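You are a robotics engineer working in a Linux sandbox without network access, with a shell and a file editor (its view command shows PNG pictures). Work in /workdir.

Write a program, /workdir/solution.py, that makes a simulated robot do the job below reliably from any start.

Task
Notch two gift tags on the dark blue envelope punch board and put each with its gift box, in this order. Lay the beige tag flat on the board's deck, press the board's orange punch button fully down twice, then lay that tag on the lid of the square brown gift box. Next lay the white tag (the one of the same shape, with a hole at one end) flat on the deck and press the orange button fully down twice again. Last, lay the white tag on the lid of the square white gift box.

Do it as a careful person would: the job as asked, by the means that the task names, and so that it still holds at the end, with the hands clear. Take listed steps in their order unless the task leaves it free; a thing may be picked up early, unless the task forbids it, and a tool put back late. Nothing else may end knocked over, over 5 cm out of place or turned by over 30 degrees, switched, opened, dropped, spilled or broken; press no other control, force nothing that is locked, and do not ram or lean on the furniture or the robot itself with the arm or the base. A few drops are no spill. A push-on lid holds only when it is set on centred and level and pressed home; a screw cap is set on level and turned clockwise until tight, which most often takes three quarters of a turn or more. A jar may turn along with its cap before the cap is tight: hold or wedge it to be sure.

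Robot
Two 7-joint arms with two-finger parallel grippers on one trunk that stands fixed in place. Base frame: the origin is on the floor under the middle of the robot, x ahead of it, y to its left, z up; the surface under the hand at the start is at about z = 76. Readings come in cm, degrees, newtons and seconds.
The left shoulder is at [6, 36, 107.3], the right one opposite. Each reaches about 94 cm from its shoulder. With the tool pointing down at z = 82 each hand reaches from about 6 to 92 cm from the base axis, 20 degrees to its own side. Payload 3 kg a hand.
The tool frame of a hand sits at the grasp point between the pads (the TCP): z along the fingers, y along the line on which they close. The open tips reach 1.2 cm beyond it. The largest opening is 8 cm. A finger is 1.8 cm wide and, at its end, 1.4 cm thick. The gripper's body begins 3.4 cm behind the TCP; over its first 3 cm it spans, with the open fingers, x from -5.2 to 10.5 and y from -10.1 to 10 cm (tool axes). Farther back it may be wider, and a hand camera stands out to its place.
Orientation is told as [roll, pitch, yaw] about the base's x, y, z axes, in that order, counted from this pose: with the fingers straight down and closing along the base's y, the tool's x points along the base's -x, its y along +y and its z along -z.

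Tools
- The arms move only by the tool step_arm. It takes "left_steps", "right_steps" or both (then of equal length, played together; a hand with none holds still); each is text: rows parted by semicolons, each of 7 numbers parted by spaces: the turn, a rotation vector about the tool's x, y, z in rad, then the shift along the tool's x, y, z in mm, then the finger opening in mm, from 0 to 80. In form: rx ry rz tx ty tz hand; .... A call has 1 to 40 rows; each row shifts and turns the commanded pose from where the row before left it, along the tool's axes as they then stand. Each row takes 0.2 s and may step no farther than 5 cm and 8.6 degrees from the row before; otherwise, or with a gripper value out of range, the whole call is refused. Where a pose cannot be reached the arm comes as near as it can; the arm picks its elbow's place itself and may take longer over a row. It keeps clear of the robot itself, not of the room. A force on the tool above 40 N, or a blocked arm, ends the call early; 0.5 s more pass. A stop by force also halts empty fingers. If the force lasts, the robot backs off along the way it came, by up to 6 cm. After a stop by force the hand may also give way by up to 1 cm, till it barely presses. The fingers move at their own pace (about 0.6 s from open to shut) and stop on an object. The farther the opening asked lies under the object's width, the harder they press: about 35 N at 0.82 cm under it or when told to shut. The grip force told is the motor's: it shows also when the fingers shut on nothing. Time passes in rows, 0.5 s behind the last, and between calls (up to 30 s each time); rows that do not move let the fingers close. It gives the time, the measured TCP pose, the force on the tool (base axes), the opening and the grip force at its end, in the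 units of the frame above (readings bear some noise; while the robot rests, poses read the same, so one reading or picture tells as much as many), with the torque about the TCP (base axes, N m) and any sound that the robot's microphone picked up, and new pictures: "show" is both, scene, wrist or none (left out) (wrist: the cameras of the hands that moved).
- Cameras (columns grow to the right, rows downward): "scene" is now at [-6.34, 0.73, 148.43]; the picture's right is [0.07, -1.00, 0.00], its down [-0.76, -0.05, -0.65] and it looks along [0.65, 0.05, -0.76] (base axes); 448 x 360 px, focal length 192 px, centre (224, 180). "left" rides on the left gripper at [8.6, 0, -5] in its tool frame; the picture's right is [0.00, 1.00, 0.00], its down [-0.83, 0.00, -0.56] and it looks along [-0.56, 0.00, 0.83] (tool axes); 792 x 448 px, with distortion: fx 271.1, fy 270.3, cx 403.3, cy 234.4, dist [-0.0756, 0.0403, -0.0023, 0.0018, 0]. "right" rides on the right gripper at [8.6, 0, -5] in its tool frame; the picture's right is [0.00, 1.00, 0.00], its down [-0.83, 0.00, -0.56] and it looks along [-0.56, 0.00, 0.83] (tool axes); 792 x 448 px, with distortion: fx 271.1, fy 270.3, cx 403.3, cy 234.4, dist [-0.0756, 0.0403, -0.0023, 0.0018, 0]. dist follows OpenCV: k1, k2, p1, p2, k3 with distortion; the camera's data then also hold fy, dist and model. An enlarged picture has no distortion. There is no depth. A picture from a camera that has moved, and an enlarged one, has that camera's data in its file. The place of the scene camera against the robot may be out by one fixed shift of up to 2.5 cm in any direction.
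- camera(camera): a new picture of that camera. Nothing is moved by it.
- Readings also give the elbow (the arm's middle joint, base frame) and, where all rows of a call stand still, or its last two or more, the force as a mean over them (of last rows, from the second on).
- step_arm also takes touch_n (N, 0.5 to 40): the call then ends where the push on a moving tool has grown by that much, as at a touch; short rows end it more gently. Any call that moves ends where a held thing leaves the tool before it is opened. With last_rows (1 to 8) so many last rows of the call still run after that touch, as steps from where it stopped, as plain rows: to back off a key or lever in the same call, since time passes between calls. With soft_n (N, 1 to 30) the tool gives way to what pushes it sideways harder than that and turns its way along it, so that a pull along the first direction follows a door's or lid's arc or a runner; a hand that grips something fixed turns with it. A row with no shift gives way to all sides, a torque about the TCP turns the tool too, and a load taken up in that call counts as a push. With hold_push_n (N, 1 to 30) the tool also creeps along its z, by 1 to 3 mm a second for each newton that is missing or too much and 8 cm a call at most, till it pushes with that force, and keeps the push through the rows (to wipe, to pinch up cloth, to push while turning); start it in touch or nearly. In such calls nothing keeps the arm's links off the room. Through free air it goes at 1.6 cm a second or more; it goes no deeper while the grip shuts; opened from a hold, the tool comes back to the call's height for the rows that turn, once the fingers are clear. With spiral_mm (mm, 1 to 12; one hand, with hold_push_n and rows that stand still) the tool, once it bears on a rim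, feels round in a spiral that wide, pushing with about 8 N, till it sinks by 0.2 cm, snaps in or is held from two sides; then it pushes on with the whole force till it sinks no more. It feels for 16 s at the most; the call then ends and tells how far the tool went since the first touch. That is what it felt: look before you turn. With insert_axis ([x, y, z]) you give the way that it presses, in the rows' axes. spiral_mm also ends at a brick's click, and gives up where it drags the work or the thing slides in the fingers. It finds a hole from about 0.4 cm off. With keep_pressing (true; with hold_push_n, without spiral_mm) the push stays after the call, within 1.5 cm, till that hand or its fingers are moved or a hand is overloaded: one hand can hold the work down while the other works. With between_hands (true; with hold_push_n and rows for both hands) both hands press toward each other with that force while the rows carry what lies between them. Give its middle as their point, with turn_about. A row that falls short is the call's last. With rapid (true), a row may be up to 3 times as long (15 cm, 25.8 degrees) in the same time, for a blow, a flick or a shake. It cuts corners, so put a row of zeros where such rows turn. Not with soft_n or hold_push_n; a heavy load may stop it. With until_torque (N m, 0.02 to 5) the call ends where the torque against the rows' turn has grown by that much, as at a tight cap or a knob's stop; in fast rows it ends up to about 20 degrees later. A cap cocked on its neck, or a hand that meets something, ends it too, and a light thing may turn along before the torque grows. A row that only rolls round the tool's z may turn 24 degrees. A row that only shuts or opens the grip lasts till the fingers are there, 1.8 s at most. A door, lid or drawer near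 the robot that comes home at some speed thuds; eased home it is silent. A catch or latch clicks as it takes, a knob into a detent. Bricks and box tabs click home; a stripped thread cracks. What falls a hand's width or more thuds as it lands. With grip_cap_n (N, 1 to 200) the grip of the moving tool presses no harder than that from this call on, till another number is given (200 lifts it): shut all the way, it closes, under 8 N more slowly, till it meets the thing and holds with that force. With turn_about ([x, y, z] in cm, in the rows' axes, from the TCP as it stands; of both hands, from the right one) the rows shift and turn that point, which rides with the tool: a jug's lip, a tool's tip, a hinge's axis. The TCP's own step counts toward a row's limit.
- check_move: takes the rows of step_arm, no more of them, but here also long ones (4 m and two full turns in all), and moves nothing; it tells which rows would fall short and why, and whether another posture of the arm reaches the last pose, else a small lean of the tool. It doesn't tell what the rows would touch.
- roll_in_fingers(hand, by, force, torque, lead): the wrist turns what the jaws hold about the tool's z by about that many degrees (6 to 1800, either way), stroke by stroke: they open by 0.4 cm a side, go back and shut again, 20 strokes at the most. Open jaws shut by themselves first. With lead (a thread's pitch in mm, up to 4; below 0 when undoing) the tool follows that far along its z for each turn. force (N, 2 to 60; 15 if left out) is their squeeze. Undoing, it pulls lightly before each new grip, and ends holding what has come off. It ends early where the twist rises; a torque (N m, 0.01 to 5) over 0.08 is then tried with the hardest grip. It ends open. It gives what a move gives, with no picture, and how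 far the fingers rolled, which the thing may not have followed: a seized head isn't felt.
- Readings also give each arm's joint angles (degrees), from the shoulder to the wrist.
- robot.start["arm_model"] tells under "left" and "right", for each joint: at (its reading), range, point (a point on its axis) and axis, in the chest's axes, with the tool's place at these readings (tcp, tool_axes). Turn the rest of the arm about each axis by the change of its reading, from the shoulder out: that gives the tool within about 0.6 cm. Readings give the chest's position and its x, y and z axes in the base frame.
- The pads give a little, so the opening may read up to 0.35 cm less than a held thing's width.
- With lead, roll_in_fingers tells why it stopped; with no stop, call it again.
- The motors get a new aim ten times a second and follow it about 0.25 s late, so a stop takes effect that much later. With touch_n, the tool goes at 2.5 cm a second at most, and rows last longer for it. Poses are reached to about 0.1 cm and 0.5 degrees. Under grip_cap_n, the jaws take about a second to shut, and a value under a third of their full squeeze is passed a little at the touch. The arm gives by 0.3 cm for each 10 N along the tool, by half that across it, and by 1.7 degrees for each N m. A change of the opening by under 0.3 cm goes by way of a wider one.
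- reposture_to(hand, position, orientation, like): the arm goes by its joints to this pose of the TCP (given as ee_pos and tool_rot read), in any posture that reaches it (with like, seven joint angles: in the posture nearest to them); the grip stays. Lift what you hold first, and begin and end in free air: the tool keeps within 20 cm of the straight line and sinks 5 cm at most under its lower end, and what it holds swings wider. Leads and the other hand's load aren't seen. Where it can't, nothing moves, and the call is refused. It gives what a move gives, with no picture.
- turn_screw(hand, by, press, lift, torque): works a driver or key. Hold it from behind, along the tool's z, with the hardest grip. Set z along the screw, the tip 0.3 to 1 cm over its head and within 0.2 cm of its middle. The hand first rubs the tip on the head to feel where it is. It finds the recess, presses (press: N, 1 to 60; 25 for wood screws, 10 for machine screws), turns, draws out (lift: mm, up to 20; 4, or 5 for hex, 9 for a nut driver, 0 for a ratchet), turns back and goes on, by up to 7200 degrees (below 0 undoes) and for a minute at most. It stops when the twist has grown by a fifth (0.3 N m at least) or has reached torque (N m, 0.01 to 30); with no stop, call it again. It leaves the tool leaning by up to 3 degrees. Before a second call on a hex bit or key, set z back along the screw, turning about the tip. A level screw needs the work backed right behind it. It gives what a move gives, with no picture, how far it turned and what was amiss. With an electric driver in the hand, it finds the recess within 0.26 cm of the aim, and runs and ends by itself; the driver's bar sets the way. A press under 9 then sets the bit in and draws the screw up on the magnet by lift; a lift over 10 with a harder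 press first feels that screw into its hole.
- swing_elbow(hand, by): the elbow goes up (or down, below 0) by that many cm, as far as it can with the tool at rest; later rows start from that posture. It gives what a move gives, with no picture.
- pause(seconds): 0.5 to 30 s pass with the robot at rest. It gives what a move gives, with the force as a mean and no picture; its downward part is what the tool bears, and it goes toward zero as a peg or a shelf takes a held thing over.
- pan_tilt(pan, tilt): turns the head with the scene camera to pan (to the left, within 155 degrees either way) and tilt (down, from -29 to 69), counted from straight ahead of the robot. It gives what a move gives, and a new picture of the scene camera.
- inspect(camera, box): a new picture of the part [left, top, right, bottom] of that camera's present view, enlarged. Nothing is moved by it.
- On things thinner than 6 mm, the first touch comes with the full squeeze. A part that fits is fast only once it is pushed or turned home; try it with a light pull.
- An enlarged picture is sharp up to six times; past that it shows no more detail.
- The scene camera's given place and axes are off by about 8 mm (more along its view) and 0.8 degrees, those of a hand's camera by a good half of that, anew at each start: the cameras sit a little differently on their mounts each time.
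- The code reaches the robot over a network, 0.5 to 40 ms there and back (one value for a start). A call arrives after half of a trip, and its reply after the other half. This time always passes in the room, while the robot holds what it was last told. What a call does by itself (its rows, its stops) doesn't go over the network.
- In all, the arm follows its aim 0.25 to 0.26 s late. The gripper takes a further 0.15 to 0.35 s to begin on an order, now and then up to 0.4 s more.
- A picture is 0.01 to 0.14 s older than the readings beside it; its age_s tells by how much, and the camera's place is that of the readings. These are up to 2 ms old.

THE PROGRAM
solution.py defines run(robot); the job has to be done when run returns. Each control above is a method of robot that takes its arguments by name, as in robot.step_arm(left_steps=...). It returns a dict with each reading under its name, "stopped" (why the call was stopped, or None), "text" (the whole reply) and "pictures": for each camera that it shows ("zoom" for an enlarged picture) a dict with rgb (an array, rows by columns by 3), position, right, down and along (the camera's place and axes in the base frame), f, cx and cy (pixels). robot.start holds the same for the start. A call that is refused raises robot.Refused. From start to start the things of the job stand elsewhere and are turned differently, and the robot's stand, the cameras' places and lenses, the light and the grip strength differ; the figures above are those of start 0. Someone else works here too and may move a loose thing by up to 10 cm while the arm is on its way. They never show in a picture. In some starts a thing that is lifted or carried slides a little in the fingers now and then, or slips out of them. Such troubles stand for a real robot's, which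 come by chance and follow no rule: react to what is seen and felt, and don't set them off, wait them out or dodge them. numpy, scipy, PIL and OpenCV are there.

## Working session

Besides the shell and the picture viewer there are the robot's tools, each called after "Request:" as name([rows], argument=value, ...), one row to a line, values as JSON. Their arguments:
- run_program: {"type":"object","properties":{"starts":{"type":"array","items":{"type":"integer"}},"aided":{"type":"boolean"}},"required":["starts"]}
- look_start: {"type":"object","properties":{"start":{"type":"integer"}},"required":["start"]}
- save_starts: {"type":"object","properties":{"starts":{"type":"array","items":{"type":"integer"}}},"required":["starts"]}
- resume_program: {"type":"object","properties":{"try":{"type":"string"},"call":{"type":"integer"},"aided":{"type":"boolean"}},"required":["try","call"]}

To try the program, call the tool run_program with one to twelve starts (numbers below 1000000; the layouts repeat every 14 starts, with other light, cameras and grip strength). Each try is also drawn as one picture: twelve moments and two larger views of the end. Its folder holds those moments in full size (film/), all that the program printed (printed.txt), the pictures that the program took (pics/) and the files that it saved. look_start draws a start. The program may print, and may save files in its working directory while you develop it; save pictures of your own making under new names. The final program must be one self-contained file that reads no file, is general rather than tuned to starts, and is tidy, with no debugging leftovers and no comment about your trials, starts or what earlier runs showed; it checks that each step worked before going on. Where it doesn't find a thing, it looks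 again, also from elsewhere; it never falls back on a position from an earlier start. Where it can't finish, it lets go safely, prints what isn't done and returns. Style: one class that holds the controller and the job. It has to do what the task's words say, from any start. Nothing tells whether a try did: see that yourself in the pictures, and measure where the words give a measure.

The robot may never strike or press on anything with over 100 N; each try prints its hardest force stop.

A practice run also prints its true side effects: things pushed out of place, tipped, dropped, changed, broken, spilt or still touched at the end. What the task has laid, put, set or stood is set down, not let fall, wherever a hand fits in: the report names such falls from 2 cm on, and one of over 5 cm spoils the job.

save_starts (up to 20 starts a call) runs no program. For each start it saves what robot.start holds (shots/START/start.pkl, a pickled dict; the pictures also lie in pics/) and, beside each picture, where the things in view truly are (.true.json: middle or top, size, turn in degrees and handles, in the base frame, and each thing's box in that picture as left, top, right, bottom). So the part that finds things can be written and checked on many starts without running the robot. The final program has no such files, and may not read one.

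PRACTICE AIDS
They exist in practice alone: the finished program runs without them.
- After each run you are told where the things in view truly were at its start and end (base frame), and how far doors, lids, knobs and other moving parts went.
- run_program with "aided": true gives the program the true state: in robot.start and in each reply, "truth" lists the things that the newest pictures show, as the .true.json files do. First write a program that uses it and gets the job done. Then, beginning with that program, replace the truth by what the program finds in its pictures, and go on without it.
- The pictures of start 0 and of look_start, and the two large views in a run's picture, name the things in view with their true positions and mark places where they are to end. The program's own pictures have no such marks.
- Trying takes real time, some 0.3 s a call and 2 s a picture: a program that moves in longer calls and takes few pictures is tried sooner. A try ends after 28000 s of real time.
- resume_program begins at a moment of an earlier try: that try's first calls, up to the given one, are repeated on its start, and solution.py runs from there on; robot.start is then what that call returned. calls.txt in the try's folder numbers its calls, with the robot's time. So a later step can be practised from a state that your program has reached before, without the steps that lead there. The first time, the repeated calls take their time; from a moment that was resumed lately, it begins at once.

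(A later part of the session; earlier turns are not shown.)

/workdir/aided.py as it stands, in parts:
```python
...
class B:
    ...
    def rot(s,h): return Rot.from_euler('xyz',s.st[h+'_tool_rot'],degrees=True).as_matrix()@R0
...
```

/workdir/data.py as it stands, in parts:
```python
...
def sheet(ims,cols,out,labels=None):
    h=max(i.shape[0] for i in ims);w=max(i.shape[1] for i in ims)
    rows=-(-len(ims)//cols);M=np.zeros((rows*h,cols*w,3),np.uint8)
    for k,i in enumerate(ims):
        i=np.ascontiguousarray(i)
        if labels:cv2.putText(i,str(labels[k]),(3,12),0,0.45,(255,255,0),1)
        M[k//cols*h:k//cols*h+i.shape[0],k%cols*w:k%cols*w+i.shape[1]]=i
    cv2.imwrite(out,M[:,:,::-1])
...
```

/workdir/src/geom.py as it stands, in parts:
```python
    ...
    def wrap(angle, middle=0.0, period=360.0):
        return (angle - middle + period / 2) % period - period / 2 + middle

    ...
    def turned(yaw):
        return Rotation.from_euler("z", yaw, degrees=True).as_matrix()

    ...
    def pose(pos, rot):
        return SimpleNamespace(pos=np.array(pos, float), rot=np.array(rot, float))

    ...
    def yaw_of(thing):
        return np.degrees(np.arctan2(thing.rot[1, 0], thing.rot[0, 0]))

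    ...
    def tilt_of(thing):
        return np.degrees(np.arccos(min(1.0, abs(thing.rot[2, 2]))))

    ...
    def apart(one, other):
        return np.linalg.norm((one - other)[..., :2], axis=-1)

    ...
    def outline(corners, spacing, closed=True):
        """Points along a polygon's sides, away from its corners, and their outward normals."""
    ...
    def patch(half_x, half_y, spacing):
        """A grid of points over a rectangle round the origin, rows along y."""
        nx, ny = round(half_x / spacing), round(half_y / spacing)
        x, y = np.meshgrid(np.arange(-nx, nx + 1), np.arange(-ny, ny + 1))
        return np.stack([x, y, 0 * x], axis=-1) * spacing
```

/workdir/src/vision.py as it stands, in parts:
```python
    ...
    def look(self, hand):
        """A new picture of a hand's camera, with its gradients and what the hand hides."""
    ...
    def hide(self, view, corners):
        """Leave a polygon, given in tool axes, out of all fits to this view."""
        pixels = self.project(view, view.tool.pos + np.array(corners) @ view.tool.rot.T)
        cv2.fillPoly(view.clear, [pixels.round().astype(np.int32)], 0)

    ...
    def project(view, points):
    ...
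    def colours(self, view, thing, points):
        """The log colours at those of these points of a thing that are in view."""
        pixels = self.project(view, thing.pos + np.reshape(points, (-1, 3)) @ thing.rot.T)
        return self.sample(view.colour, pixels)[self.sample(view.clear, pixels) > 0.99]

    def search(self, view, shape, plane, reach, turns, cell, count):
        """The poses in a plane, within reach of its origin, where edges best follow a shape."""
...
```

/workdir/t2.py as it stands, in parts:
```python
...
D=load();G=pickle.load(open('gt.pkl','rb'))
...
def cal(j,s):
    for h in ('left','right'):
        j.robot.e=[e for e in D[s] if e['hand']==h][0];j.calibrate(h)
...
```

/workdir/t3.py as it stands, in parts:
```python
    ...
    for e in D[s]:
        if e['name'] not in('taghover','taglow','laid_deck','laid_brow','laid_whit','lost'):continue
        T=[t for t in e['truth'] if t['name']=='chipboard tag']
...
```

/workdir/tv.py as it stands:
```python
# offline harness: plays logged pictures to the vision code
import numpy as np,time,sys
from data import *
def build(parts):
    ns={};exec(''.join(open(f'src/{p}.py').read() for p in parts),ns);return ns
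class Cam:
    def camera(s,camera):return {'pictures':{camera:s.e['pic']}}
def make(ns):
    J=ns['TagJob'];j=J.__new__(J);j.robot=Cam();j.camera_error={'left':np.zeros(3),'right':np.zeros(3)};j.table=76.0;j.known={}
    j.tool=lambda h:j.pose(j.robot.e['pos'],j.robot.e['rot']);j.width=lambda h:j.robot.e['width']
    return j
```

View /workdir/v/a.png

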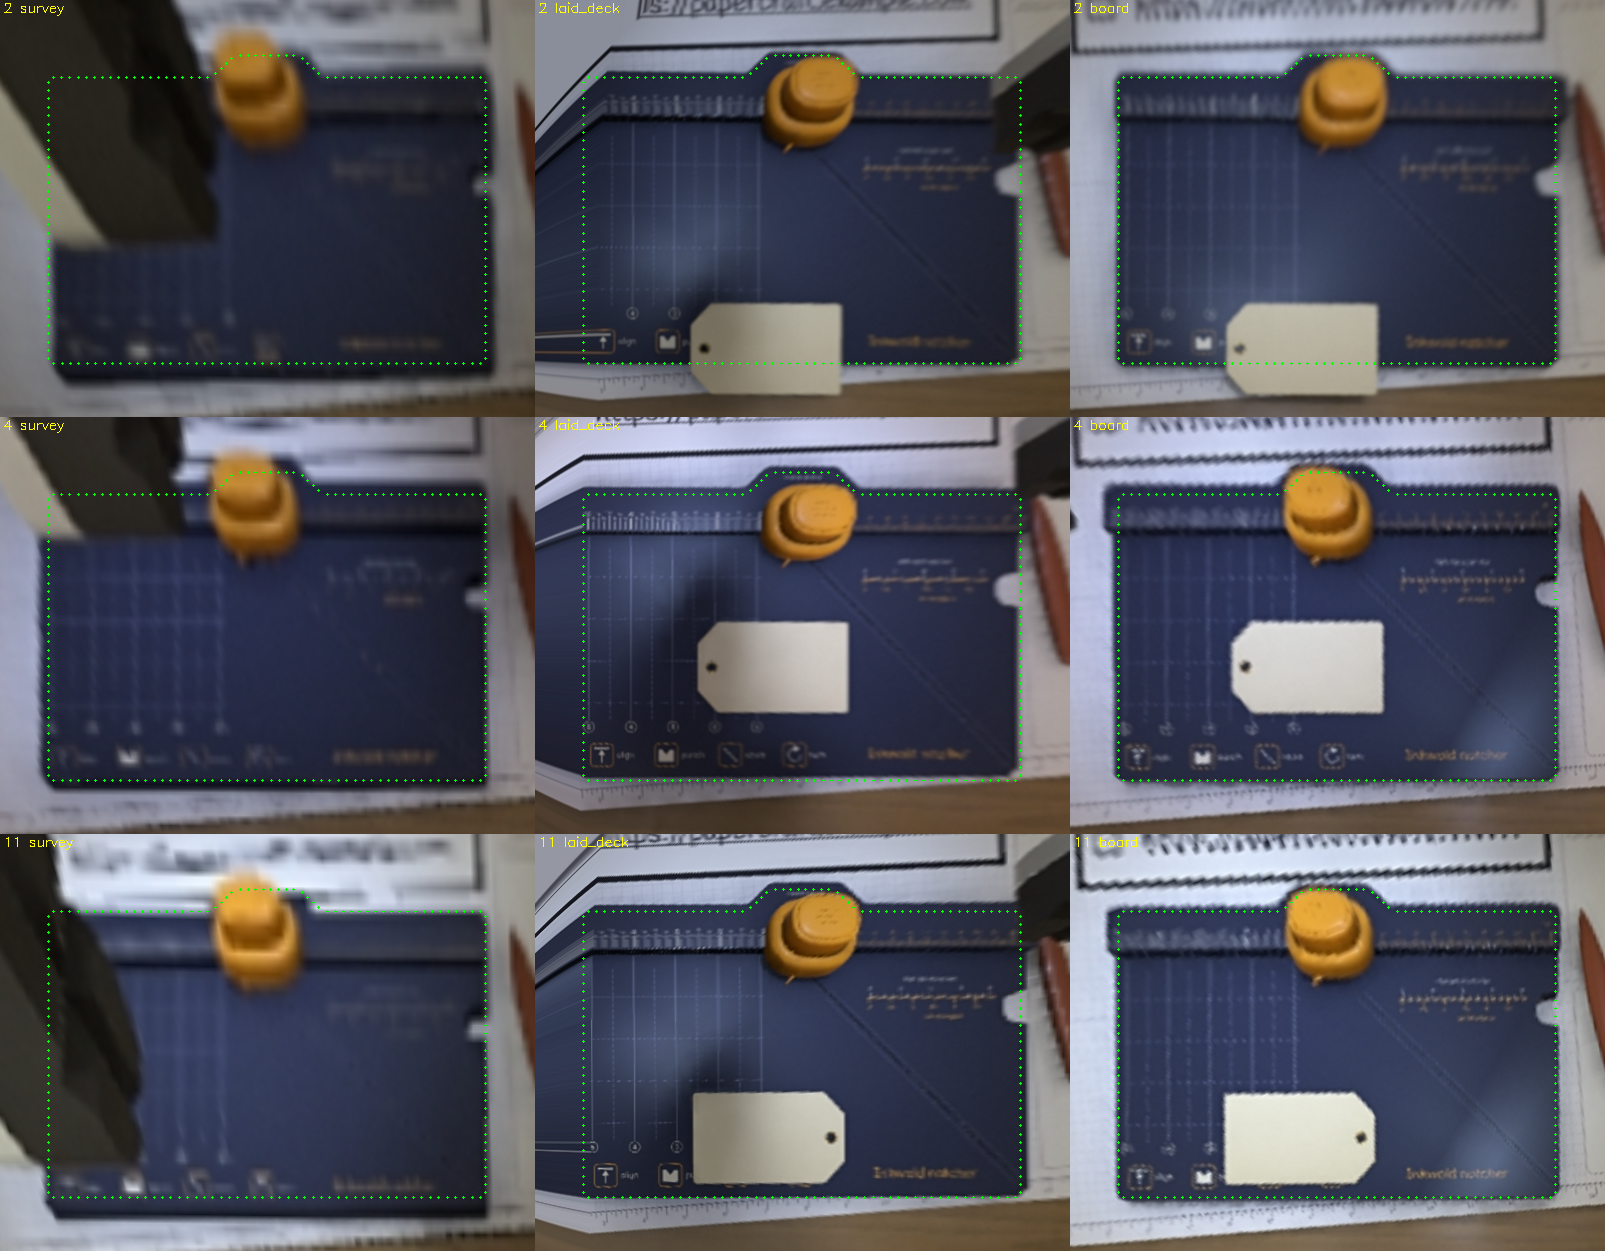

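```bash
cd /workdir && cat > t6.py <<'EOF'
from t2 import *
np.set_printoptions(linewidth=200)
for s in sorted(D):
    j=make(ns);cal(j,s);out=[]
    T=D[s][0]['tags']
    hov=[e for e in D[s] if e['name']=='taghover' and e['hand']=='left']
    for e in D[s][:2]:
        j.robot.e=e;v=j.look(e['hand']);r=[]
        for t in T:
            f=j.pose(np.array(t['centre'])+[0,0,.1],j.turned(t['yaw']))
            f=max([j.fit(v,j.outline(TAG,0.3),g,FIT_ON_PLANE) for g in j.search(v,j.outline(TAG,0.3),f,2,[0,180],0.2,2)],key=lambda f:f.support)
            p,n=j.outline(TAG,0.3)
            a=np.median(j.colours(v,f,j.patch(2.5,1.5,0.5)),0);b=np.median(j.colours(v,f,p+1.0*n),0)
            r.append([a[2]-a[0],a[2]-a[0]-b[2]+b[0],a[2]-b[2],a[1]-b[1],a[2]-a[1]-b[2]+b[1]])
        r=np.array(r);out.append(f'{np.round(r[0],2)} d{np.round(r[1]-r[0],2)}')
    print(s,*out,T[0]['centre'][:2],T[1]['centre'][:2])
EOF
python3 t6.py
```

```text
1 [-0.34  0.18  0.66  0.57  0.09] d[0.19 0.21 0.23 0.08 0.15] [-0.37  0.22  0.74  0.64  0.1 ] d[0.19 0.22 0.23 0.07 0.16] [42.7, 6.6] [52.0, 30.2]
2 [-0.42  0.2   0.73  0.64  0.09] d[0.2  0.23 0.31 0.14 0.17] [-0.44  0.22  0.76  0.65  0.11] d[0.2  0.21 0.28 0.13 0.14] [56.5, 12.5] [56.8, 22.5]
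3 [-0.22  0.23  0.75  0.65  0.11] d[0.18 0.19 0.23 0.09 0.14] [-0.31  0.24  0.77  0.65  0.12] d[0.18 0.18 0.22 0.08 0.14] [52.0, 12.7] [61.3, 23.6]
4 [-0.43  0.13  0.65  0.61  0.04] d[0.26 0.14 0.13 0.03 0.1 ] [-0.41  0.21  0.75  0.65  0.1 ] d[0.27 0.19 0.18 0.05 0.13] [40.4, 7.8] [53.2, 12.6]
5 [-0.43  0.23  0.73  0.62  0.11] d[0.34 0.18 0.24 0.08 0.15] [-0.32  0.21  0.71  0.61  0.1 ] d[0.34 0.18 0.23 0.09 0.14] [51.2, -1.4] [60.2, 7.2]
6 [-0.39  0.2   0.63  0.53  0.1 ] d[0.2  0.17 0.31 0.2  0.11] [-0.44  0.22  0.65  0.55  0.1 ] d[0.21 0.17 0.32 0.2  0.12] [48.3, 0.1] [52.2, 19.5]
7 [-0.35  0.2   0.66  0.56  0.1 ] d[0.23 0.12 0.17 0.09 0.08] [-0.46  0.19  0.67  0.58  0.09] d[0.24 0.22 0.26 0.11 0.15] [47.0, -3.1] [49.5, 10.6]
8 [-0.5   0.2   0.68  0.59  0.09] d[0.29 0.22 0.34 0.18 0.16] [-0.41  0.2   0.69  0.59  0.1 ] d[0.29 0.2  0.29 0.17 0.12] [46.1, 2.4] [57.3, 8.8]
9 [-0.31  0.23  0.77  0.66  0.11] d[0.21 0.13 0.18 0.08 0.1 ] [-0.38  0.23  0.78  0.67  0.11] d[0.2  0.18 0.2  0.07 0.13] [45.4, -7.3] [53.0, 12.6]
10 [-0.27  0.26  0.73  0.59  0.14] d[-0.    0.14  0.27  0.16  0.11] [-0.28  0.27  0.74  0.61  0.14] d[0.   0.13 0.27 0.17 0.1 ] [65.7, 2.6] [51.9, 4.7]
11 [-0.37  0.22  0.75  0.65  0.1 ] d[0.17 0.19 0.24 0.1  0.14] [-0.36  0.24  0.76  0.64  0.11] d[0.17 0.17 0.22 0.1  0.12] [54.6, 1.9] [46.1, 9.6]
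12 [-0.28  0.11  0.56  0.53  0.03] d[0.16 0.24 0.36 0.2  0.16] [-0.33  0.2   0.68  0.58  0.1 ] d[0.17 0.21 0.34 0.18 0.16] [53.2, 6.1] [41.0, 8.4]
13 [-0.39  0.21  0.68  0.58  0.1 ] d[0.21 0.22 0.34 0.19 0.15] [-0.38  0.21  0.69  0.59  0.1 ] d[0.22 0.23 0.35 0.18 0.17] [45.4, -4.4] [44.0, 18.2]
```

```bash
cd /workdir && cat > t7.py <<'EOF'
from t2 import *
from collections import defaultdict
np.set_printoptions(linewidth=200)
R=defaultdict(list)
for s in sorted(D):
    j=make(ns);cal(j,s)
    for e in D[s]:
        n=e['name'];h=e['hand']
        if n in('held','over_deck','lid6','lid3','over_brow','over_whit') and e['width']>4:
            j.robot.e=e;v=j.look(h);shape=j.outline(TAG,0.3);t=v.tool
            plane=j.pose(t.pos+t.rot[:,2]*(FINGERTIP-0.2),t.rot@FINGERS_DOWN)
            F=[j.fit(v,shape,g,FIT_FREE) for tn in(0,180) for g in j.search(v,shape,plane,1.5,[tn],0.1,1)]
            if not F:print(s,n,'none');continue
            f=max(F,key=lambda f:f.support)
            r=[*(plane.rot.T@(f.pos-plane.pos)),j.wrap(j.yaw_of(f)-j.yaw_of(plane),0,180),j.tilt_of(f),f.support,f.seen]
            R[n].append(r)
            if f.support<0.6 or r[4]>3:print(s,n,np.round(r,2))
        if n in('box','lid3','lid6','laid_brow','laid_whit'):
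            L=[np.array(e['T'][k+' gift box lid']['top']) for k in('brown','white')];k=int(np.argmin([j.apart(c,e['pos']) for c in L]));c=L[k]
            if n.startswith('lid') and (e['width']<4 or j.apart(c,e['pos'])>7):continue
            j.robot.e=e;v=j.look(h);shape=j.outline(LID,0.3)
            if n.startswith('lid'):j.hide(v,[(x,y,1.1) for x,y in((-4.9,-3),(4.9,-3),(4.9,3),(-4.9,3))])
            F=sorted([j.fit(v,shape,g,FIT_ON_PLANE) for g in j.search(v,shape,j.pose(c+[.7,-.6,0],np.eye(3)),4,range(0,90,4),0.15,4)],key=lambda f:-f.support)
            if not F:print(s,n,'none');continue
            f=F[0];nx=max([g.support for g in F if j.apart(g.pos,f.pos)>1]+[0])
            r=[*(f.pos-c)[:2],j.wrap(j.yaw_of(f),0,90),f.support,f.seen,nx];R[n+str(k)].append(r)
            if j.apart(f.pos,c)>0.5:print(s,n,k,np.round(r,2))
for k,r in R.items():
    r=np.array(r);print(k,len(r),'mean',np.nanmean(r,0),'min',np.nanmin(r,0),'max',np.nanmax(r,0))
EOF
python3 t7.py
```

```text
1 lid3 [-0.68 -0.13  0.21  3.92  3.98  0.62  0.66]
1 lid3 0 [-0.24 -4.92 -0.51  0.62  0.7   0.57]
1 over_brow [-0.27  0.03 -0.27  0.41  3.08  0.69  0.71]
1 laid_brow 0 [ 0.61  0.03 -0.48  0.61  1.    0.44]
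2 laid_brow 0 [-0.56 -0.18  0.22  0.64  1.    0.57]
2 lid3 [-0.03  0.32 -0.01 -2.09  3.47  0.66  0.71]
2 laid_whit 1 [-0.65 -0.14  0.44  0.64  1.    0.54]
3 lid3 0 [-0.35 -2.26  0.59  0.56  0.62  0.5 ]
3 held [-0.26 -0.    0.03 -0.65  7.01  0.63  0.69]
3 lid6 [-0.54 -0.03 -0.18  3.18  5.31  0.47  0.68]
3 lid3 [-0.32  0.68 -0.13 -0.46  4.23  0.44  0.79]
3 over_whit [-1.03 -0.73 -0.22  0.61  0.94  0.46  0.8 ]
3 laid_whit 1 [0.66 0.06 0.04 0.63 1.   0.17]
4 laid_whit 1 [0.85 0.02 0.2  0.62 1.   0.62]
5 laid_brow 0 [-0.62 -0.13  0.09  0.62  1.    0.59]
5 laid_whit 1 [-0.89 -0.07  0.07  0.64  1.    0.53]
6 lid6 0 [-2.49 -0.02 -0.28  0.68  0.55  0.61]
6 laid_brow 0 [-0.81  0.07 -0.15  0.63  1.    0.55]
6 laid_whit 1 [-0.85  0.08 -0.01  0.64  1.    0.55]
7 laid_brow 0 [-0.78  0.15 -0.42  0.62  1.    0.56]
7 lid3 [-0.59 -0.11  0.11 -0.35  0.46  0.56  0.67]
7 laid_whit 1 [ 0.82  0.15 -0.37  0.6   1.    0.6 ]
8 lid3 0 [-0.35 -2.21  0.66  0.55  0.61  0.53]
8 laid_brow 0 [-0.61  0.09 -0.06  0.62  1.    0.61]
9 lid6 0 [-2.72 -0.21  0.59  0.51  0.55  0.45]
9 lid3 0 [-0.2  -2.41  0.6   0.52  0.62  0.52]
9 laid_brow 0 [-0.71  0.05  0.52  0.63  1.    0.55]
10 lid6 0 [-2.67 -0.01 -0.37  0.44  0.57  0.36]
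10 laid_brow 0 [-0.58  0.04 -0.69  0.61  1.    0.6 ]
10 laid_whit 1 [ 0.54  0.   -0.85  0.63  1.    0.53]
11 laid_brow 0 [ 0.51 -0.01  0.25  0.58  1.    0.54]
11 laid_whit 1 [-0.84  0.02  0.12  0.63  1.    0.56]
12 lid6 0 [-3.33 -0.11 -0.12  0.42  0.53  0.37]
12 lid3 0 [-0.42 -2.29 -0.06  0.54  0.62  0.53]
12 laid_brow 0 [-0.54 -0.02 -0.43  0.62  1.    0.54]
12 lid3 [-0.65 -0.29  0.29 -0.02  3.17  0.73  0.69]
12 lid3 1 [-0.22  2.12 -0.5   0.55  0.6   0.52]
12 laid_whit 1 [-0.54 -0.06 -0.44  0.65  1.    0.53]
13 laid_brow 0 [ 0.85 -0.06  0.24  0.61  1.    0.57]
13 lid6 1 [-2.46  0.07 -0.11  0.49  0.55  0.47]
held 57 mean [-0.12  0.01 -0.12  0.02  0.83  0.91  0.7 ] min [-0.74 -0.09 -0.21 -0.65  0.06  0.63  0.65] max [0.3  0.14 0.05 0.91 7.01 0.98 0.73]
over_deck 27 mean [-0.07  0.   -0.11  0.14  0.75  0.94  0.7 ] min [-0.71 -0.18 -0.21 -0.34  0.09  0.88  0.66] max [0.36 0.12 0.2  1.55 2.7  0.97 0.73]
box0 13 mean [-0.07  0.01  0.01  0.94  1.    0.47] min [-0.23 -0.2  -0.6   0.91  1.    0.4 ] max [0.02 0.18 0.55 0.97 1.   0.52]
lid6 25 mean [-0.21 -0.02 -0.18  0.2   1.52  0.81  0.7 ] min [-0.77 -0.08 -0.25 -0.8   0.22  0.47  0.67] max [ 0.28  0.04 -0.1   3.18  5.31  0.94  0.75]
lid60 13 mean [-0.93 -0.04  0.35  0.57  0.49  0.48] min [-3.33 -0.21 -0.54  0.42  0.4   0.36] max [0.49 0.09 2.3  0.9  0.57 0.8 ]
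lid3 25 mean [-0.3  -0.01 -0.08  0.27  1.79  0.77  0.7 ] min [-0.89 -0.29 -0.23 -2.09  0.46  0.44  0.66] max [0.24 0.68 0.29 3.92 4.23 0.94 0.79]
lid30 13 mean [-0.28 -1.11  0.09  0.56  0.68  0.51] min [-0.46 -4.92 -0.89  0.5   0.61  0.43] max [-0.2   0.05  0.71  0.73  0.71  0.58]
over_brow 13 mean [-0.18 -0.02 -0.18  0.13  1.51  0.84  0.7 ] min [-0.5  -0.08 -0.27 -1.2   0.35  0.69  0.67] max [ 0.11  0.04 -0.13  0.64  3.08  0.92  0.73]
laid_brow0 13 mean [-0.28  0.01 -0.05  0.62  1.    0.54] min [-0.81 -0.18 -0.69  0.58  1.    0.42] max [0.85 0.15 0.52 0.68 1.   0.61]
box1 13 mean [-0.05  0.04 -0.02  0.9   1.    0.53] min [-0.28 -0.17 -0.72  0.79  1.    0.46] max [0.04 0.17 0.44 0.96 1.   0.57]
lid61 12 mean [-0.32  0.01 -0.19  0.71  0.47  0.57] min [-2.46 -0.08 -1.43  0.49  0.4   0.41] max [-0.05  0.2   0.46  0.98  0.55  0.78]
lid31 12 mean [-0.29  0.15 -0.03  0.65  0.69  0.53] min [-0.48 -0.13 -0.5   0.51  0.6   0.39] max [-0.15  2.12  0.48  0.9   0.71  0.69]
over_whit 12 mean [-0.61 -0.19  0.05  0.52  1.64  0.73  0.7 ] min [-1.03 -0.73 -0.24 -0.53  0.49  0.46  0.65] max [-0.22  0.02  0.36  1.21  2.92  0.87  0.8 ]
laid_whit1 12 mean [-0.06  0.01 -0.03  0.63  1.    0.5 ] min [-0.89 -0.14 -0.85  0.6   1.    0.17] max [0.85 0.15 0.48 0.65 1.   0.62]
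```

```bash
cd /workdir && cat > t8.py <<'EOF'
from t2 import *
ims=[];lab=[]
for s in (3,8,12):
    j=make(ns);cal(j,s)
    for e in [e for e in D[s] if e['name']=='lid3' and e['width']>4][:2]:
        j.robot.e=e;v=j.look('right')
        L=[np.array(e['T'][k+' gift box lid']['top']) for k in('brown','white')];k=int(np.argmin([j.apart(c,e['pos']) for c in L]));c=L[k]
        im=np.clip(e['pic']['rgb']*1.5,0,255).astype(np.uint8)
        for u in j.project(v,c+j.outline(LID,0.6)[0]):cv2.circle(im,tuple(int(x) for x in u.round()),1,(0,255,0),-1)
        ims.append(im[::-1,::-1]);lab.append(f'{s}')
sheet(ims,2,'v/a.png',lab)
EOF
python3 t8.py
```

```text
(no output)
```

View /workdir/v/a.png

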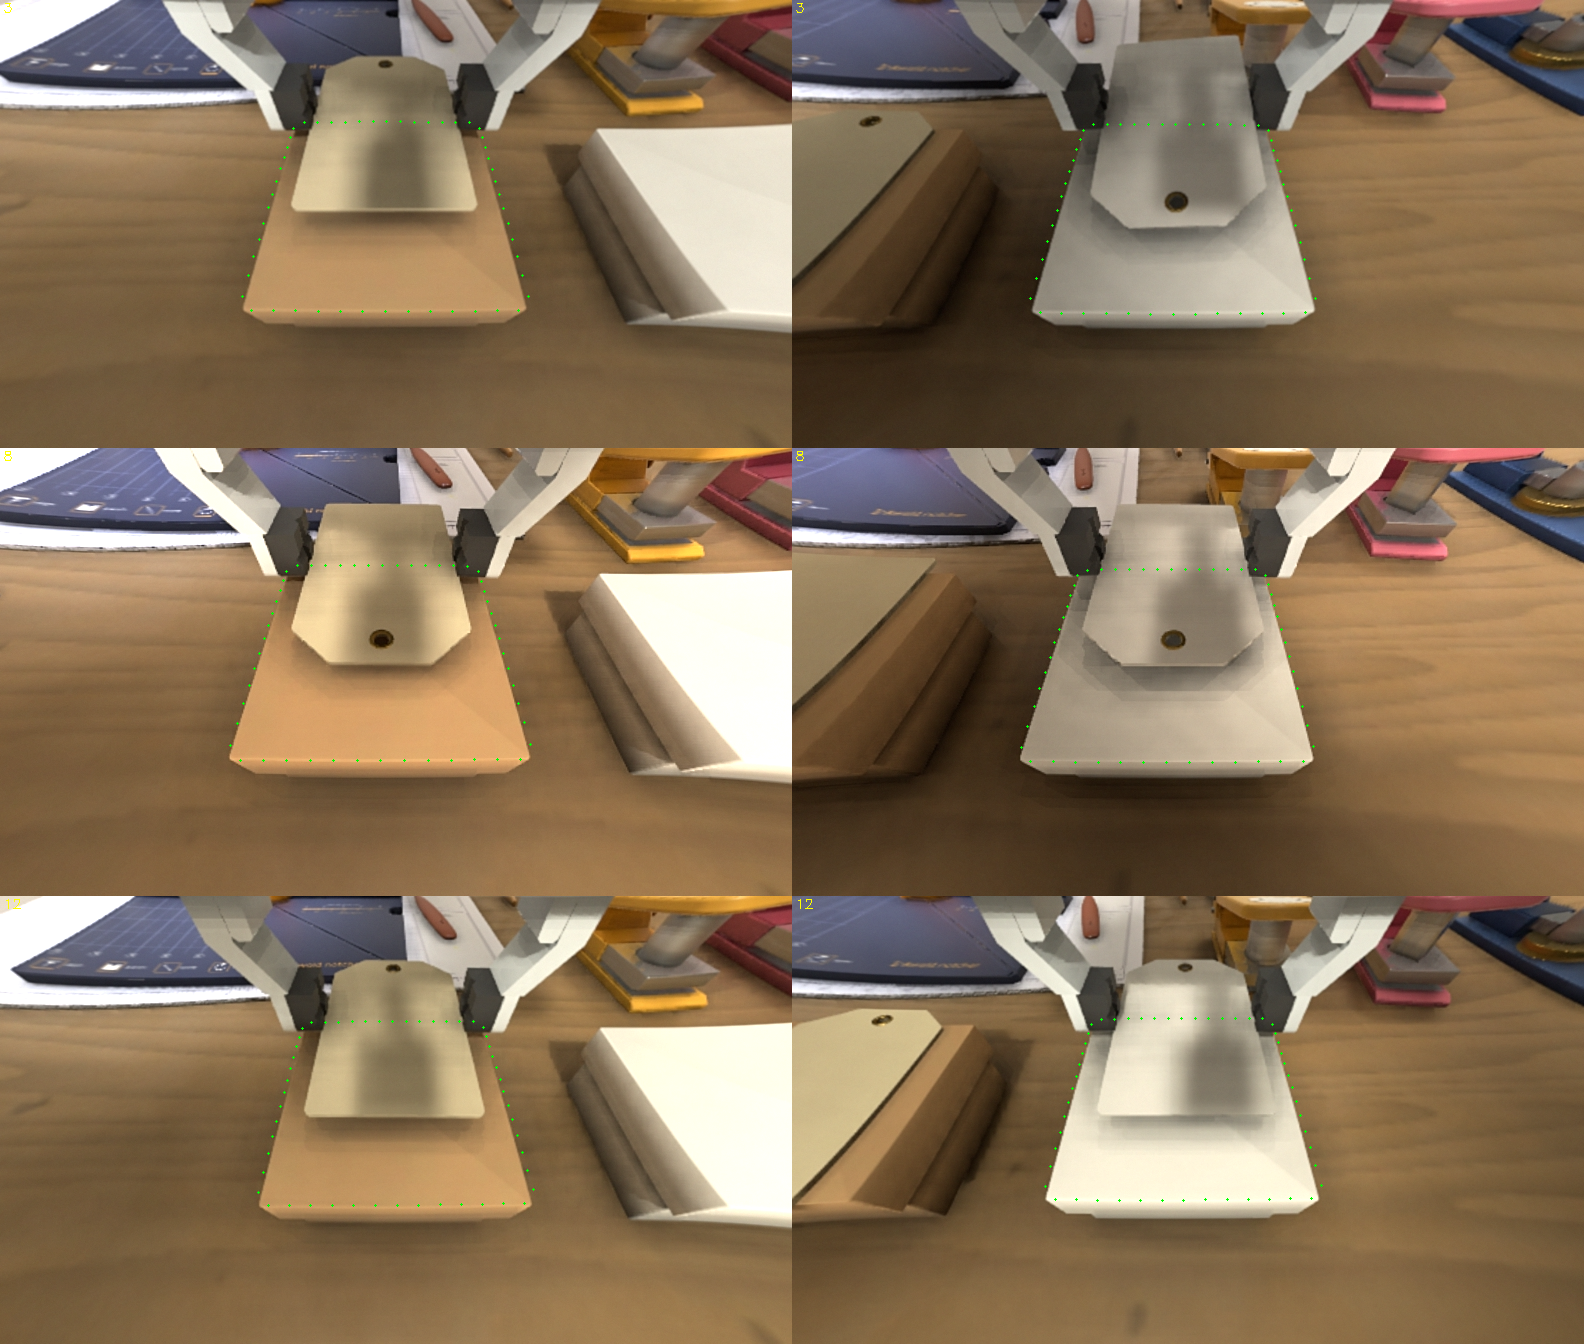

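```bash
cd /workdir && for s in 004_start5 004_start11 004_start13; do echo $s; grep -m1 -A24 '^lean' runs/$s/trace.txt | cut -c1-190 | sed 's/ el [0-9.]*//'; done; grep -h -B1 -A1 'left the tool' runs/004_start*/trace.txt | cut -c1-200 | head -12; grep -h 'over 40\|above 40\|force' runs/00*/trace.txt | cut -c1-230 | head -5
```

```text
004_start5
lean 15
17  right t 38.6 [69.73, -7.49, 93.79] [-0.2, 15.0, -156.1] F [0.3, -0.2, -0.1] w 0.0 31.9  
18  right t 40.1 [82.84, -1.42, 86.85] [0.1, 15.0, -155.7] F [0.0, -0.1, -0.6] w 0.0 31.8  
19  right t 41.1 [82.77, -1.67, 83.12] [0.2, 15.1, -155.7] F [0.4, 0.6, 0.0] w 0.0 31.7  
20 touch right t 44.3 [83.01, -1.4, 81.05] [0.2, 15.1, -155.7] F [0.4, -0.2, -0.1] w 0.0 31.5 stopped in row 13 (right hand): the force on the tool changed by as much as was asked;
21  right t 46.3 [82.96, -1.44, 80.59] [0.2, 15.6, -155.8] F [2.1, 1.1, 8.0] w 0.0 32.1  ['heard: click']
22  right t 47.4 [82.99, -1.44, 80.43] [0.2, 15.6, -155.8] F [1.4, 0.9, 9.9] w 0.0 31.7  
      now 0.62
23  right t 48.5 [82.96, -1.46, 80.28] [0.2, 15.6, -155.8] F [1.6, 0.5, 10.9] w 0.0 31.8  
      now 0.77
24  right t 49.7 [82.95, -1.46, 80.25] [0.2, 15.8, -155.8] F [3.6, -0.1, 13.7] w 0.0 31.9  
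      now 0.8
25  right t 50.8 [82.95, -1.46, 80.25] [0.2, 15.8, -155.8] F [0.4, -0.2, 17.0] w 0.0 31.8  
      now 0.8
26  right t 52.0 [82.95, -1.46, 80.24] [0.2, 15.9, -155.8] F [0.9, 1.4, 21.3] w 0.0 31.8  
      now 0.8
27  right t 53.9 [82.97, -1.48, 82.11] [0.2, 15.2, -155.7] F [0.0, -0.8, -0.2] w 0.0 31.4  
28 touch right t 56.0 [82.98, -1.44, 81.07] [0.2, 15.1, -155.7] F [1.2, 0.7, 0.1] w 0.0 32.6 stopped in row 8 (right hand): the force on the tool changed by as much as was asked; t
29  right t 57.9 [82.96, -1.42, 80.52] [0.2, 15.5, -155.8] F [-0.4, 0.2, 8.9] w 0.0 31.6  ['heard: click']
30  right t 59.1 [82.97, -1.43, 80.43] [0.2, 15.5, -155.8] F [-1.3, -0.2, 9.7] w 0.0 31.6  
      now 0.63
31  right t 60.2 [82.98, -1.43, 80.23] [0.1, 15.6, -155.8] F [0.5, 1.9, 11.8] w 0.0 31.6  
      now 0.8
32  right t 61.4 [82.98, -1.43, 80.23] [0.2, 15.7, -155.8] F [0.7, 0.6, 14.2] w 0.0 32.1  
      now 0.8
004_start11
lean 38
20  right t 42.4 [74.55, -7.13, 93.53] [0.1, 38.1, -156.8] F [-0.1, -0.9, -0.8] w 0.01 26.7  
21  right t 43.7 [87.53, -1.74, 87.38] [-0.2, 37.8, -157.1] F [0.0, -0.1, 0.5] w 0.01 26.8  
22  right t 44.7 [87.5, -1.65, 83.14] [0.3, 38.5, -157.4] F [0.6, 0.0, 0.7] w 0.01 27.0  
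23 touch right t 47.6 [87.55, -1.65, 81.15] [0.3, 38.4, -157.4] F [-0.7, 0.0, 0.0] w 0.01 26.4 stopped in row 12 (right hand): the force on the tool changed by as much as was asked
24  right t 49.6 [87.57, -1.66, 80.63] [0.2, 38.9, -157.4] F [-0.3, 1.0, 8.5] w 0.01 25.9  ['heard: click']
      tag 0 [76.0, 0.4, 77.3] -90.0 0
25  right t 50.7 [87.52, -1.64, 80.53] [0.3, 39.1, -157.4] F [2.9, 0.8, 10.0] w 0.01 26.6  
      now 0.61
26  right t 51.9 [87.53, -1.65, 80.34] [0.2, 39.2, -157.5] F [2.9, 2.8, 12.0] w 0.01 26.2  
      tag 0 [75.9, 0.4, 77.3] -90.0 0
      now 0.8
27  right t 53.0 [87.52, -1.65, 80.34] [0.2, 39.3, -157.5] F [0.9, 2.2, 14.8] w 0.01 27.0  
      now 0.8
28  right t 54.1 [87.51, -1.65, 80.33] [0.2, 39.5, -157.5] F [2.7, 0.9, 16.7] w 0.01 26.0  
      now 0.8
29  right t 55.3 [87.51, -1.66, 80.33] [0.2, 39.6, -157.5] F [-0.4, 0.8, 21.4] w 0.01 26.4  
      now 0.8
30  right t 57.2 [87.57, -1.59, 82.02] [0.3, 38.4, -157.4] F [-0.3, 0.4, 0.4] w 0.01 26.1  
31 touch right t 59.1 [87.6, -1.68, 81.16] [0.3, 38.5, -157.4] F [0.2, 0.2, 1.1] w 0.01 27.0 stopped in row 6 (right hand): the force on the tool changed by as much as was asked; t
32  right t 61.0 [87.59, -1.66, 80.62] [0.2, 38.9, -157.4] F [-0.2, 0.6, 8.7] w 0.01 26.4  ['heard: click']
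33  right t 62.2 [87.56, -1.71, 80.48] [0.2, 39.1, -157.5] F [2.4, 1.0, 10.3] w 0.01 26.9  
      now 0.67
34  right t 63.3 [87.59, -1.7, 80.35] [0.2, 39.1, -157.5] F [0.9, 0.6, 11.9] w 0.01 26.1  
      now 0.8
004_start13
lean 13
17  left t 36.0 [69.59, 8.77, 93.62] [-0.4, 12.9, 156.4] F [-1.2, 0.1, 0.0] w 0.0 20.7  
18  left t 37.7 [83.14, 3.06, 87.11] [0.2, 12.9, 157.0] F [0.9, 0.0, -1.3] w 0.0 20.7  
19  left t 38.6 [82.98, 2.97, 83.2] [0.2, 13.1, 157.0] F [-0.1, 0.6, 0.0] w 0.0 20.7  
20 touch left t 41.6 [82.94, 3.08, 81.05] [0.2, 13.0, 157.1] F [-0.4, -0.1, 0.1] w 0.0 20.7 stopped in row 12 (left hand): the force on the tool changed by as much as was asked; th
21  left t 43.5 [82.95, 3.07, 80.45] [0.2, 13.3, 157.1] F [-0.9, -0.8, 9.9] w 0.0 20.1  ['heard: click']
22  left t 44.6 [82.94, 3.09, 80.37] [0.2, 13.5, 157.1] F [1.6, -0.9, 9.9] w 0.0 21.1  
      now 0.69
23  left t 45.7 [82.92, 3.08, 80.22] [0.2, 13.5, 157.1] F [0.8, -1.1, 11.6] w 0.0 20.5  
      now 0.8
24  left t 46.8 [82.92, 3.08, 80.22] [0.2, 13.5, 157.1] F [-1.5, -0.4, 15.2] w 0.0 19.8  
      now 0.8
25  left t 47.9 [82.92, 3.08, 80.21] [0.2, 13.7, 157.1] F [-0.3, 1.3, 18.5] w 0.0 20.2  
      now 0.8
26  left t 49.0 [82.92, 3.08, 80.21] [0.2, 13.7, 157.1] F [-2.0, 0.2, 22.0] w 0.0 20.0  
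      now 0.8
27  left t 50.9 [83.0, 2.96, 81.97] [0.2, 13.0, 157.1] F [0.4, 0.4, 0.2] w 0.0 20.2  
28 touch left t 52.9 [82.98, 2.99, 81.04] [0.2, 13.0, 157.0] F [-0.4, 0.4, -0.1] w 0.0 20.3 stopped in row 7 (left hand): the force on the tool changed by as much as was asked; the 
29  left t 54.8 [83.01, 2.97, 80.5] [0.2, 13.5, 157.1] F [2.1, -1.5, 9.0] w 0.0 19.9  ['heard: click']
30  left t 55.9 [83.03, 3.0, 80.36] [0.2, 13.5, 157.1] F [2.0, 0.2, 9.7] w 0.0 20.9  
      now 0.69
31  left t 57.0 [83.01, 3.0, 80.26] [0.2, 13.5, 157.1] F [0.8, -1.2, 10.3] w 0.0 20.4  
      now 0.79
32  left t 58.1 [83.01, 3.0, 80.24] [0.2, 13.5, 157.1] F [-2.3, 1.3, 15.0] w 0.0 20.8  
      now 0.8
      tag 0 [73.3, 5.3, 78.7] -90.0 0
45  right t 84.2 [73.3, 5.34, 81.5] [-0.1, 0.1, 89.7] F [0.4, -0.6, -0.6] w 0.0 20.6 el 112.03 stopped in row 2 (right hand): the held thing left the tool; the commanded pose is now the measured one 
      tag 0 [73.1, 5.3, 77.3] -90.0 0
--
      tag 1 [43.9, 18.2, 77.6] -90.0 0
69  left t 125.6 [43.95, 18.39, 79.77] [0.2, -0.3, -89.9] F [-1.1, 0.4, 1.1] w 0.04 0.1 el 135.87 stopped in row 3 (left hand): the held thing left the tool; the commanded pose is now the measured one
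      tag 1 [42.9, 18.2, 76.1] -90.0 0
--
      tag 0 [76.3, 0.2, 80.5] 90.0 0
11 touch left t 24.5 [76.04, 0.28, 78.91] [0.2, -0.1, -89.8] F [-0.2, 0.2, 0.3] w 0.2 0.0 el 112.01 stopped in row 13 (left hand): the held thing left the tool; the commanded pose is now the measured 
      tag 0 [76.7, 0.2, 77.3] 92.0 0
--
9 touch left t 15.1 [48.78, -4.93, 77.22] [0.0, 0.0, -70.9] F [-1.3, 0.1, 0.7] w 6.61 0.1 el 127.8 stopped in row 14 (left hand): the force on the tool changed by as much as was asked; the commanded pose now l 
14 touch left t 26.0 [76.03, 0.35, 78.46] [-0.3, 0.2, -90.0] F [-0.1, 1.5, 1.3] w 5.27 33.9 el 110.6 stopped in row 15 (left hand): the force on the tool changed by as much as was asked; the commanded pose now l 
23 touch right t 47.6 [87.55, -1.65, 81.15] [0.3, 38.4, -157.4] F [-0.7, 0.0, 0.0] w 0.01 26.4 el 105.61 stopped in row 12 (right hand): the force on the tool changed by as much as was asked; the commanded pose now  
31 touch right t 59.1 [87.6, -1.68, 81.16] [0.3, 38.5, -157.4] F [0.2, 0.2, 1.1] w 0.01 27.0 el 105.78 stopped in row 6 (right hand): the force on the tool changed by as much as was asked; the commanded pose now l 
45 touch right t 88.8 [75.98, 0.45, 78.43] [0.1, 0.0, 90.0] F [-0.3, -0.2, -0.4] w 6.59 0.2 el 107.88 stopped in row 14 (right hand): the force on the tool changed by as much as was asked; the commanded pose now  
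```

```bash
cd /workdir && ls runs/004_start7 && head -c 1500 runs/004_start7/calls.txt; echo; grep -h 'stopped in' runs/00*/trace.txt runs/00*/printed.txt | sed 's/.*stopped in row [0-9]*//' | cut -c1-120 | sort | uniq -c; cat runs/004_start7/printed.txt | head -20 | cut -c1-300
```

```text
calls.txt
film
film.png
log.pkl
pics
printed.txt
solution.py
trace.txt
1 1.4 s step_arm
2 2.5 s step_arm
3 2.5 s camera
4 2.6 s camera
5 4.4 s step_arm
6 8.3 s step_arm
7 8.3 s camera
8 9.6 s step_arm
9 9.7 s camera
10 12.8 s step_arm
11 14.4 s step_arm
12 15.5 s step_arm
13 15.6 s camera
14 16.7 s step_arm
15 17.9 s step_arm
16 17.9 s camera
17 19.3 s step_arm
18 20.2 s step_arm
19 21.3 s step_arm
20 21.4 s camera
21 21.4 s camera
22 22.3 s step_arm
23 22.3 s camera
24 23.5 s step_arm
25 23.5 s camera
26 26.9 s step_arm
27 28.6 s step_arm
28 29.7 s step_arm
29 29.7 s camera
30 31.1 s step_arm
31 33.6 s step_arm
32 33.6 s camera
33 37.4 s step_arm
34 38.6 s step_arm
35 39.5 s step_arm
36 40.6 s step_arm
37 40.6 s camera
38 44.5 s step_arm
39 47.6 s step_arm
40 47.6 s camera
41 48.9 s step_arm
42 51.0 s step_arm
43 51.0 s camera
44 52.1 s step_arm
45 52.2 s camera
46 55.2 s step_arm
47 57.1 s step_arm
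48 58.3 s step_arm
49 59.4 s step_arm
50 60.5 s step_arm
51 61.7 s step_arm
52 62.8 s step_arm
53 65.5 s step_arm
54 67.3 s step_arm
55 69.2 s step_arm
56 70.3 s step_arm
57 71.5 s step_arm
58 72.6 s step_arm
59 73.7 s step_arm
60 75.7 s step_arm
61 77.1 s step_arm
62 80.1 s step_arm
63 81.5 s step_arm
64 83.7 s step_arm
65 83.7 s camera
66 86.8 s step_arm
67 86.9 s camera
68 88.0 s step_arm
69 88.0 s camera
70 91.4 s step_arm
71 93.0 s step_arm
72 94.2 s step_arm
73 94.2 s camera
74 95.1 s step_arm
75 98.1 s step_arm
76 98.1 s camera
77 99.0 s step_arm
78 99.1 s camera
79 100.0 s step_arm
80 100.0 s camera
81 101.8 s step_arm
82 102.9 s step_arm
83
     52  (left hand): the force on the tool changed by as much as was asked; the commanded pose now l 
      5  (left hand): the force on the tool changed by as much as was asked; the commanded pose now l ['stops so far: 1, the har
      4  (left hand): the force on the tool changed by as much as was asked; the commanded pose now li 
      3  (left hand): the force on the tool changed by as much as was asked; the commanded pose now lies on the row's line, as f
      3  (left hand): the force on the tool passed its limit at 40 N (the readings are from after the ['stops so far: 1, the har
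      4  (left hand): the held thing left the tool; the commanded pose is now the measured one 
     41  (right hand): the force on the tool changed by as much as was asked; the commanded pose now  
      9  (right hand): the force on the tool changed by as much as was asked; the commanded pose now  ['stops so far: 1, the har
     39  (right hand): the force on the tool changed by as much as was asked; the commanded pose now l 
      8  (right hand): the force on the tool changed by as much as was asked; the commanded pose now l ['stops so far: 1, the ha
      1  (right hand): the force on the tool changed by as much as was asked; the commanded pose now lies on the row's line, as 
      2  (right hand): the held thing left the tool; the commanded pose is now the measured one 
      1  (right hand): the held thing left the tool; the commanded pose is now the measured one ['stops so far: 1, the hardest a
```

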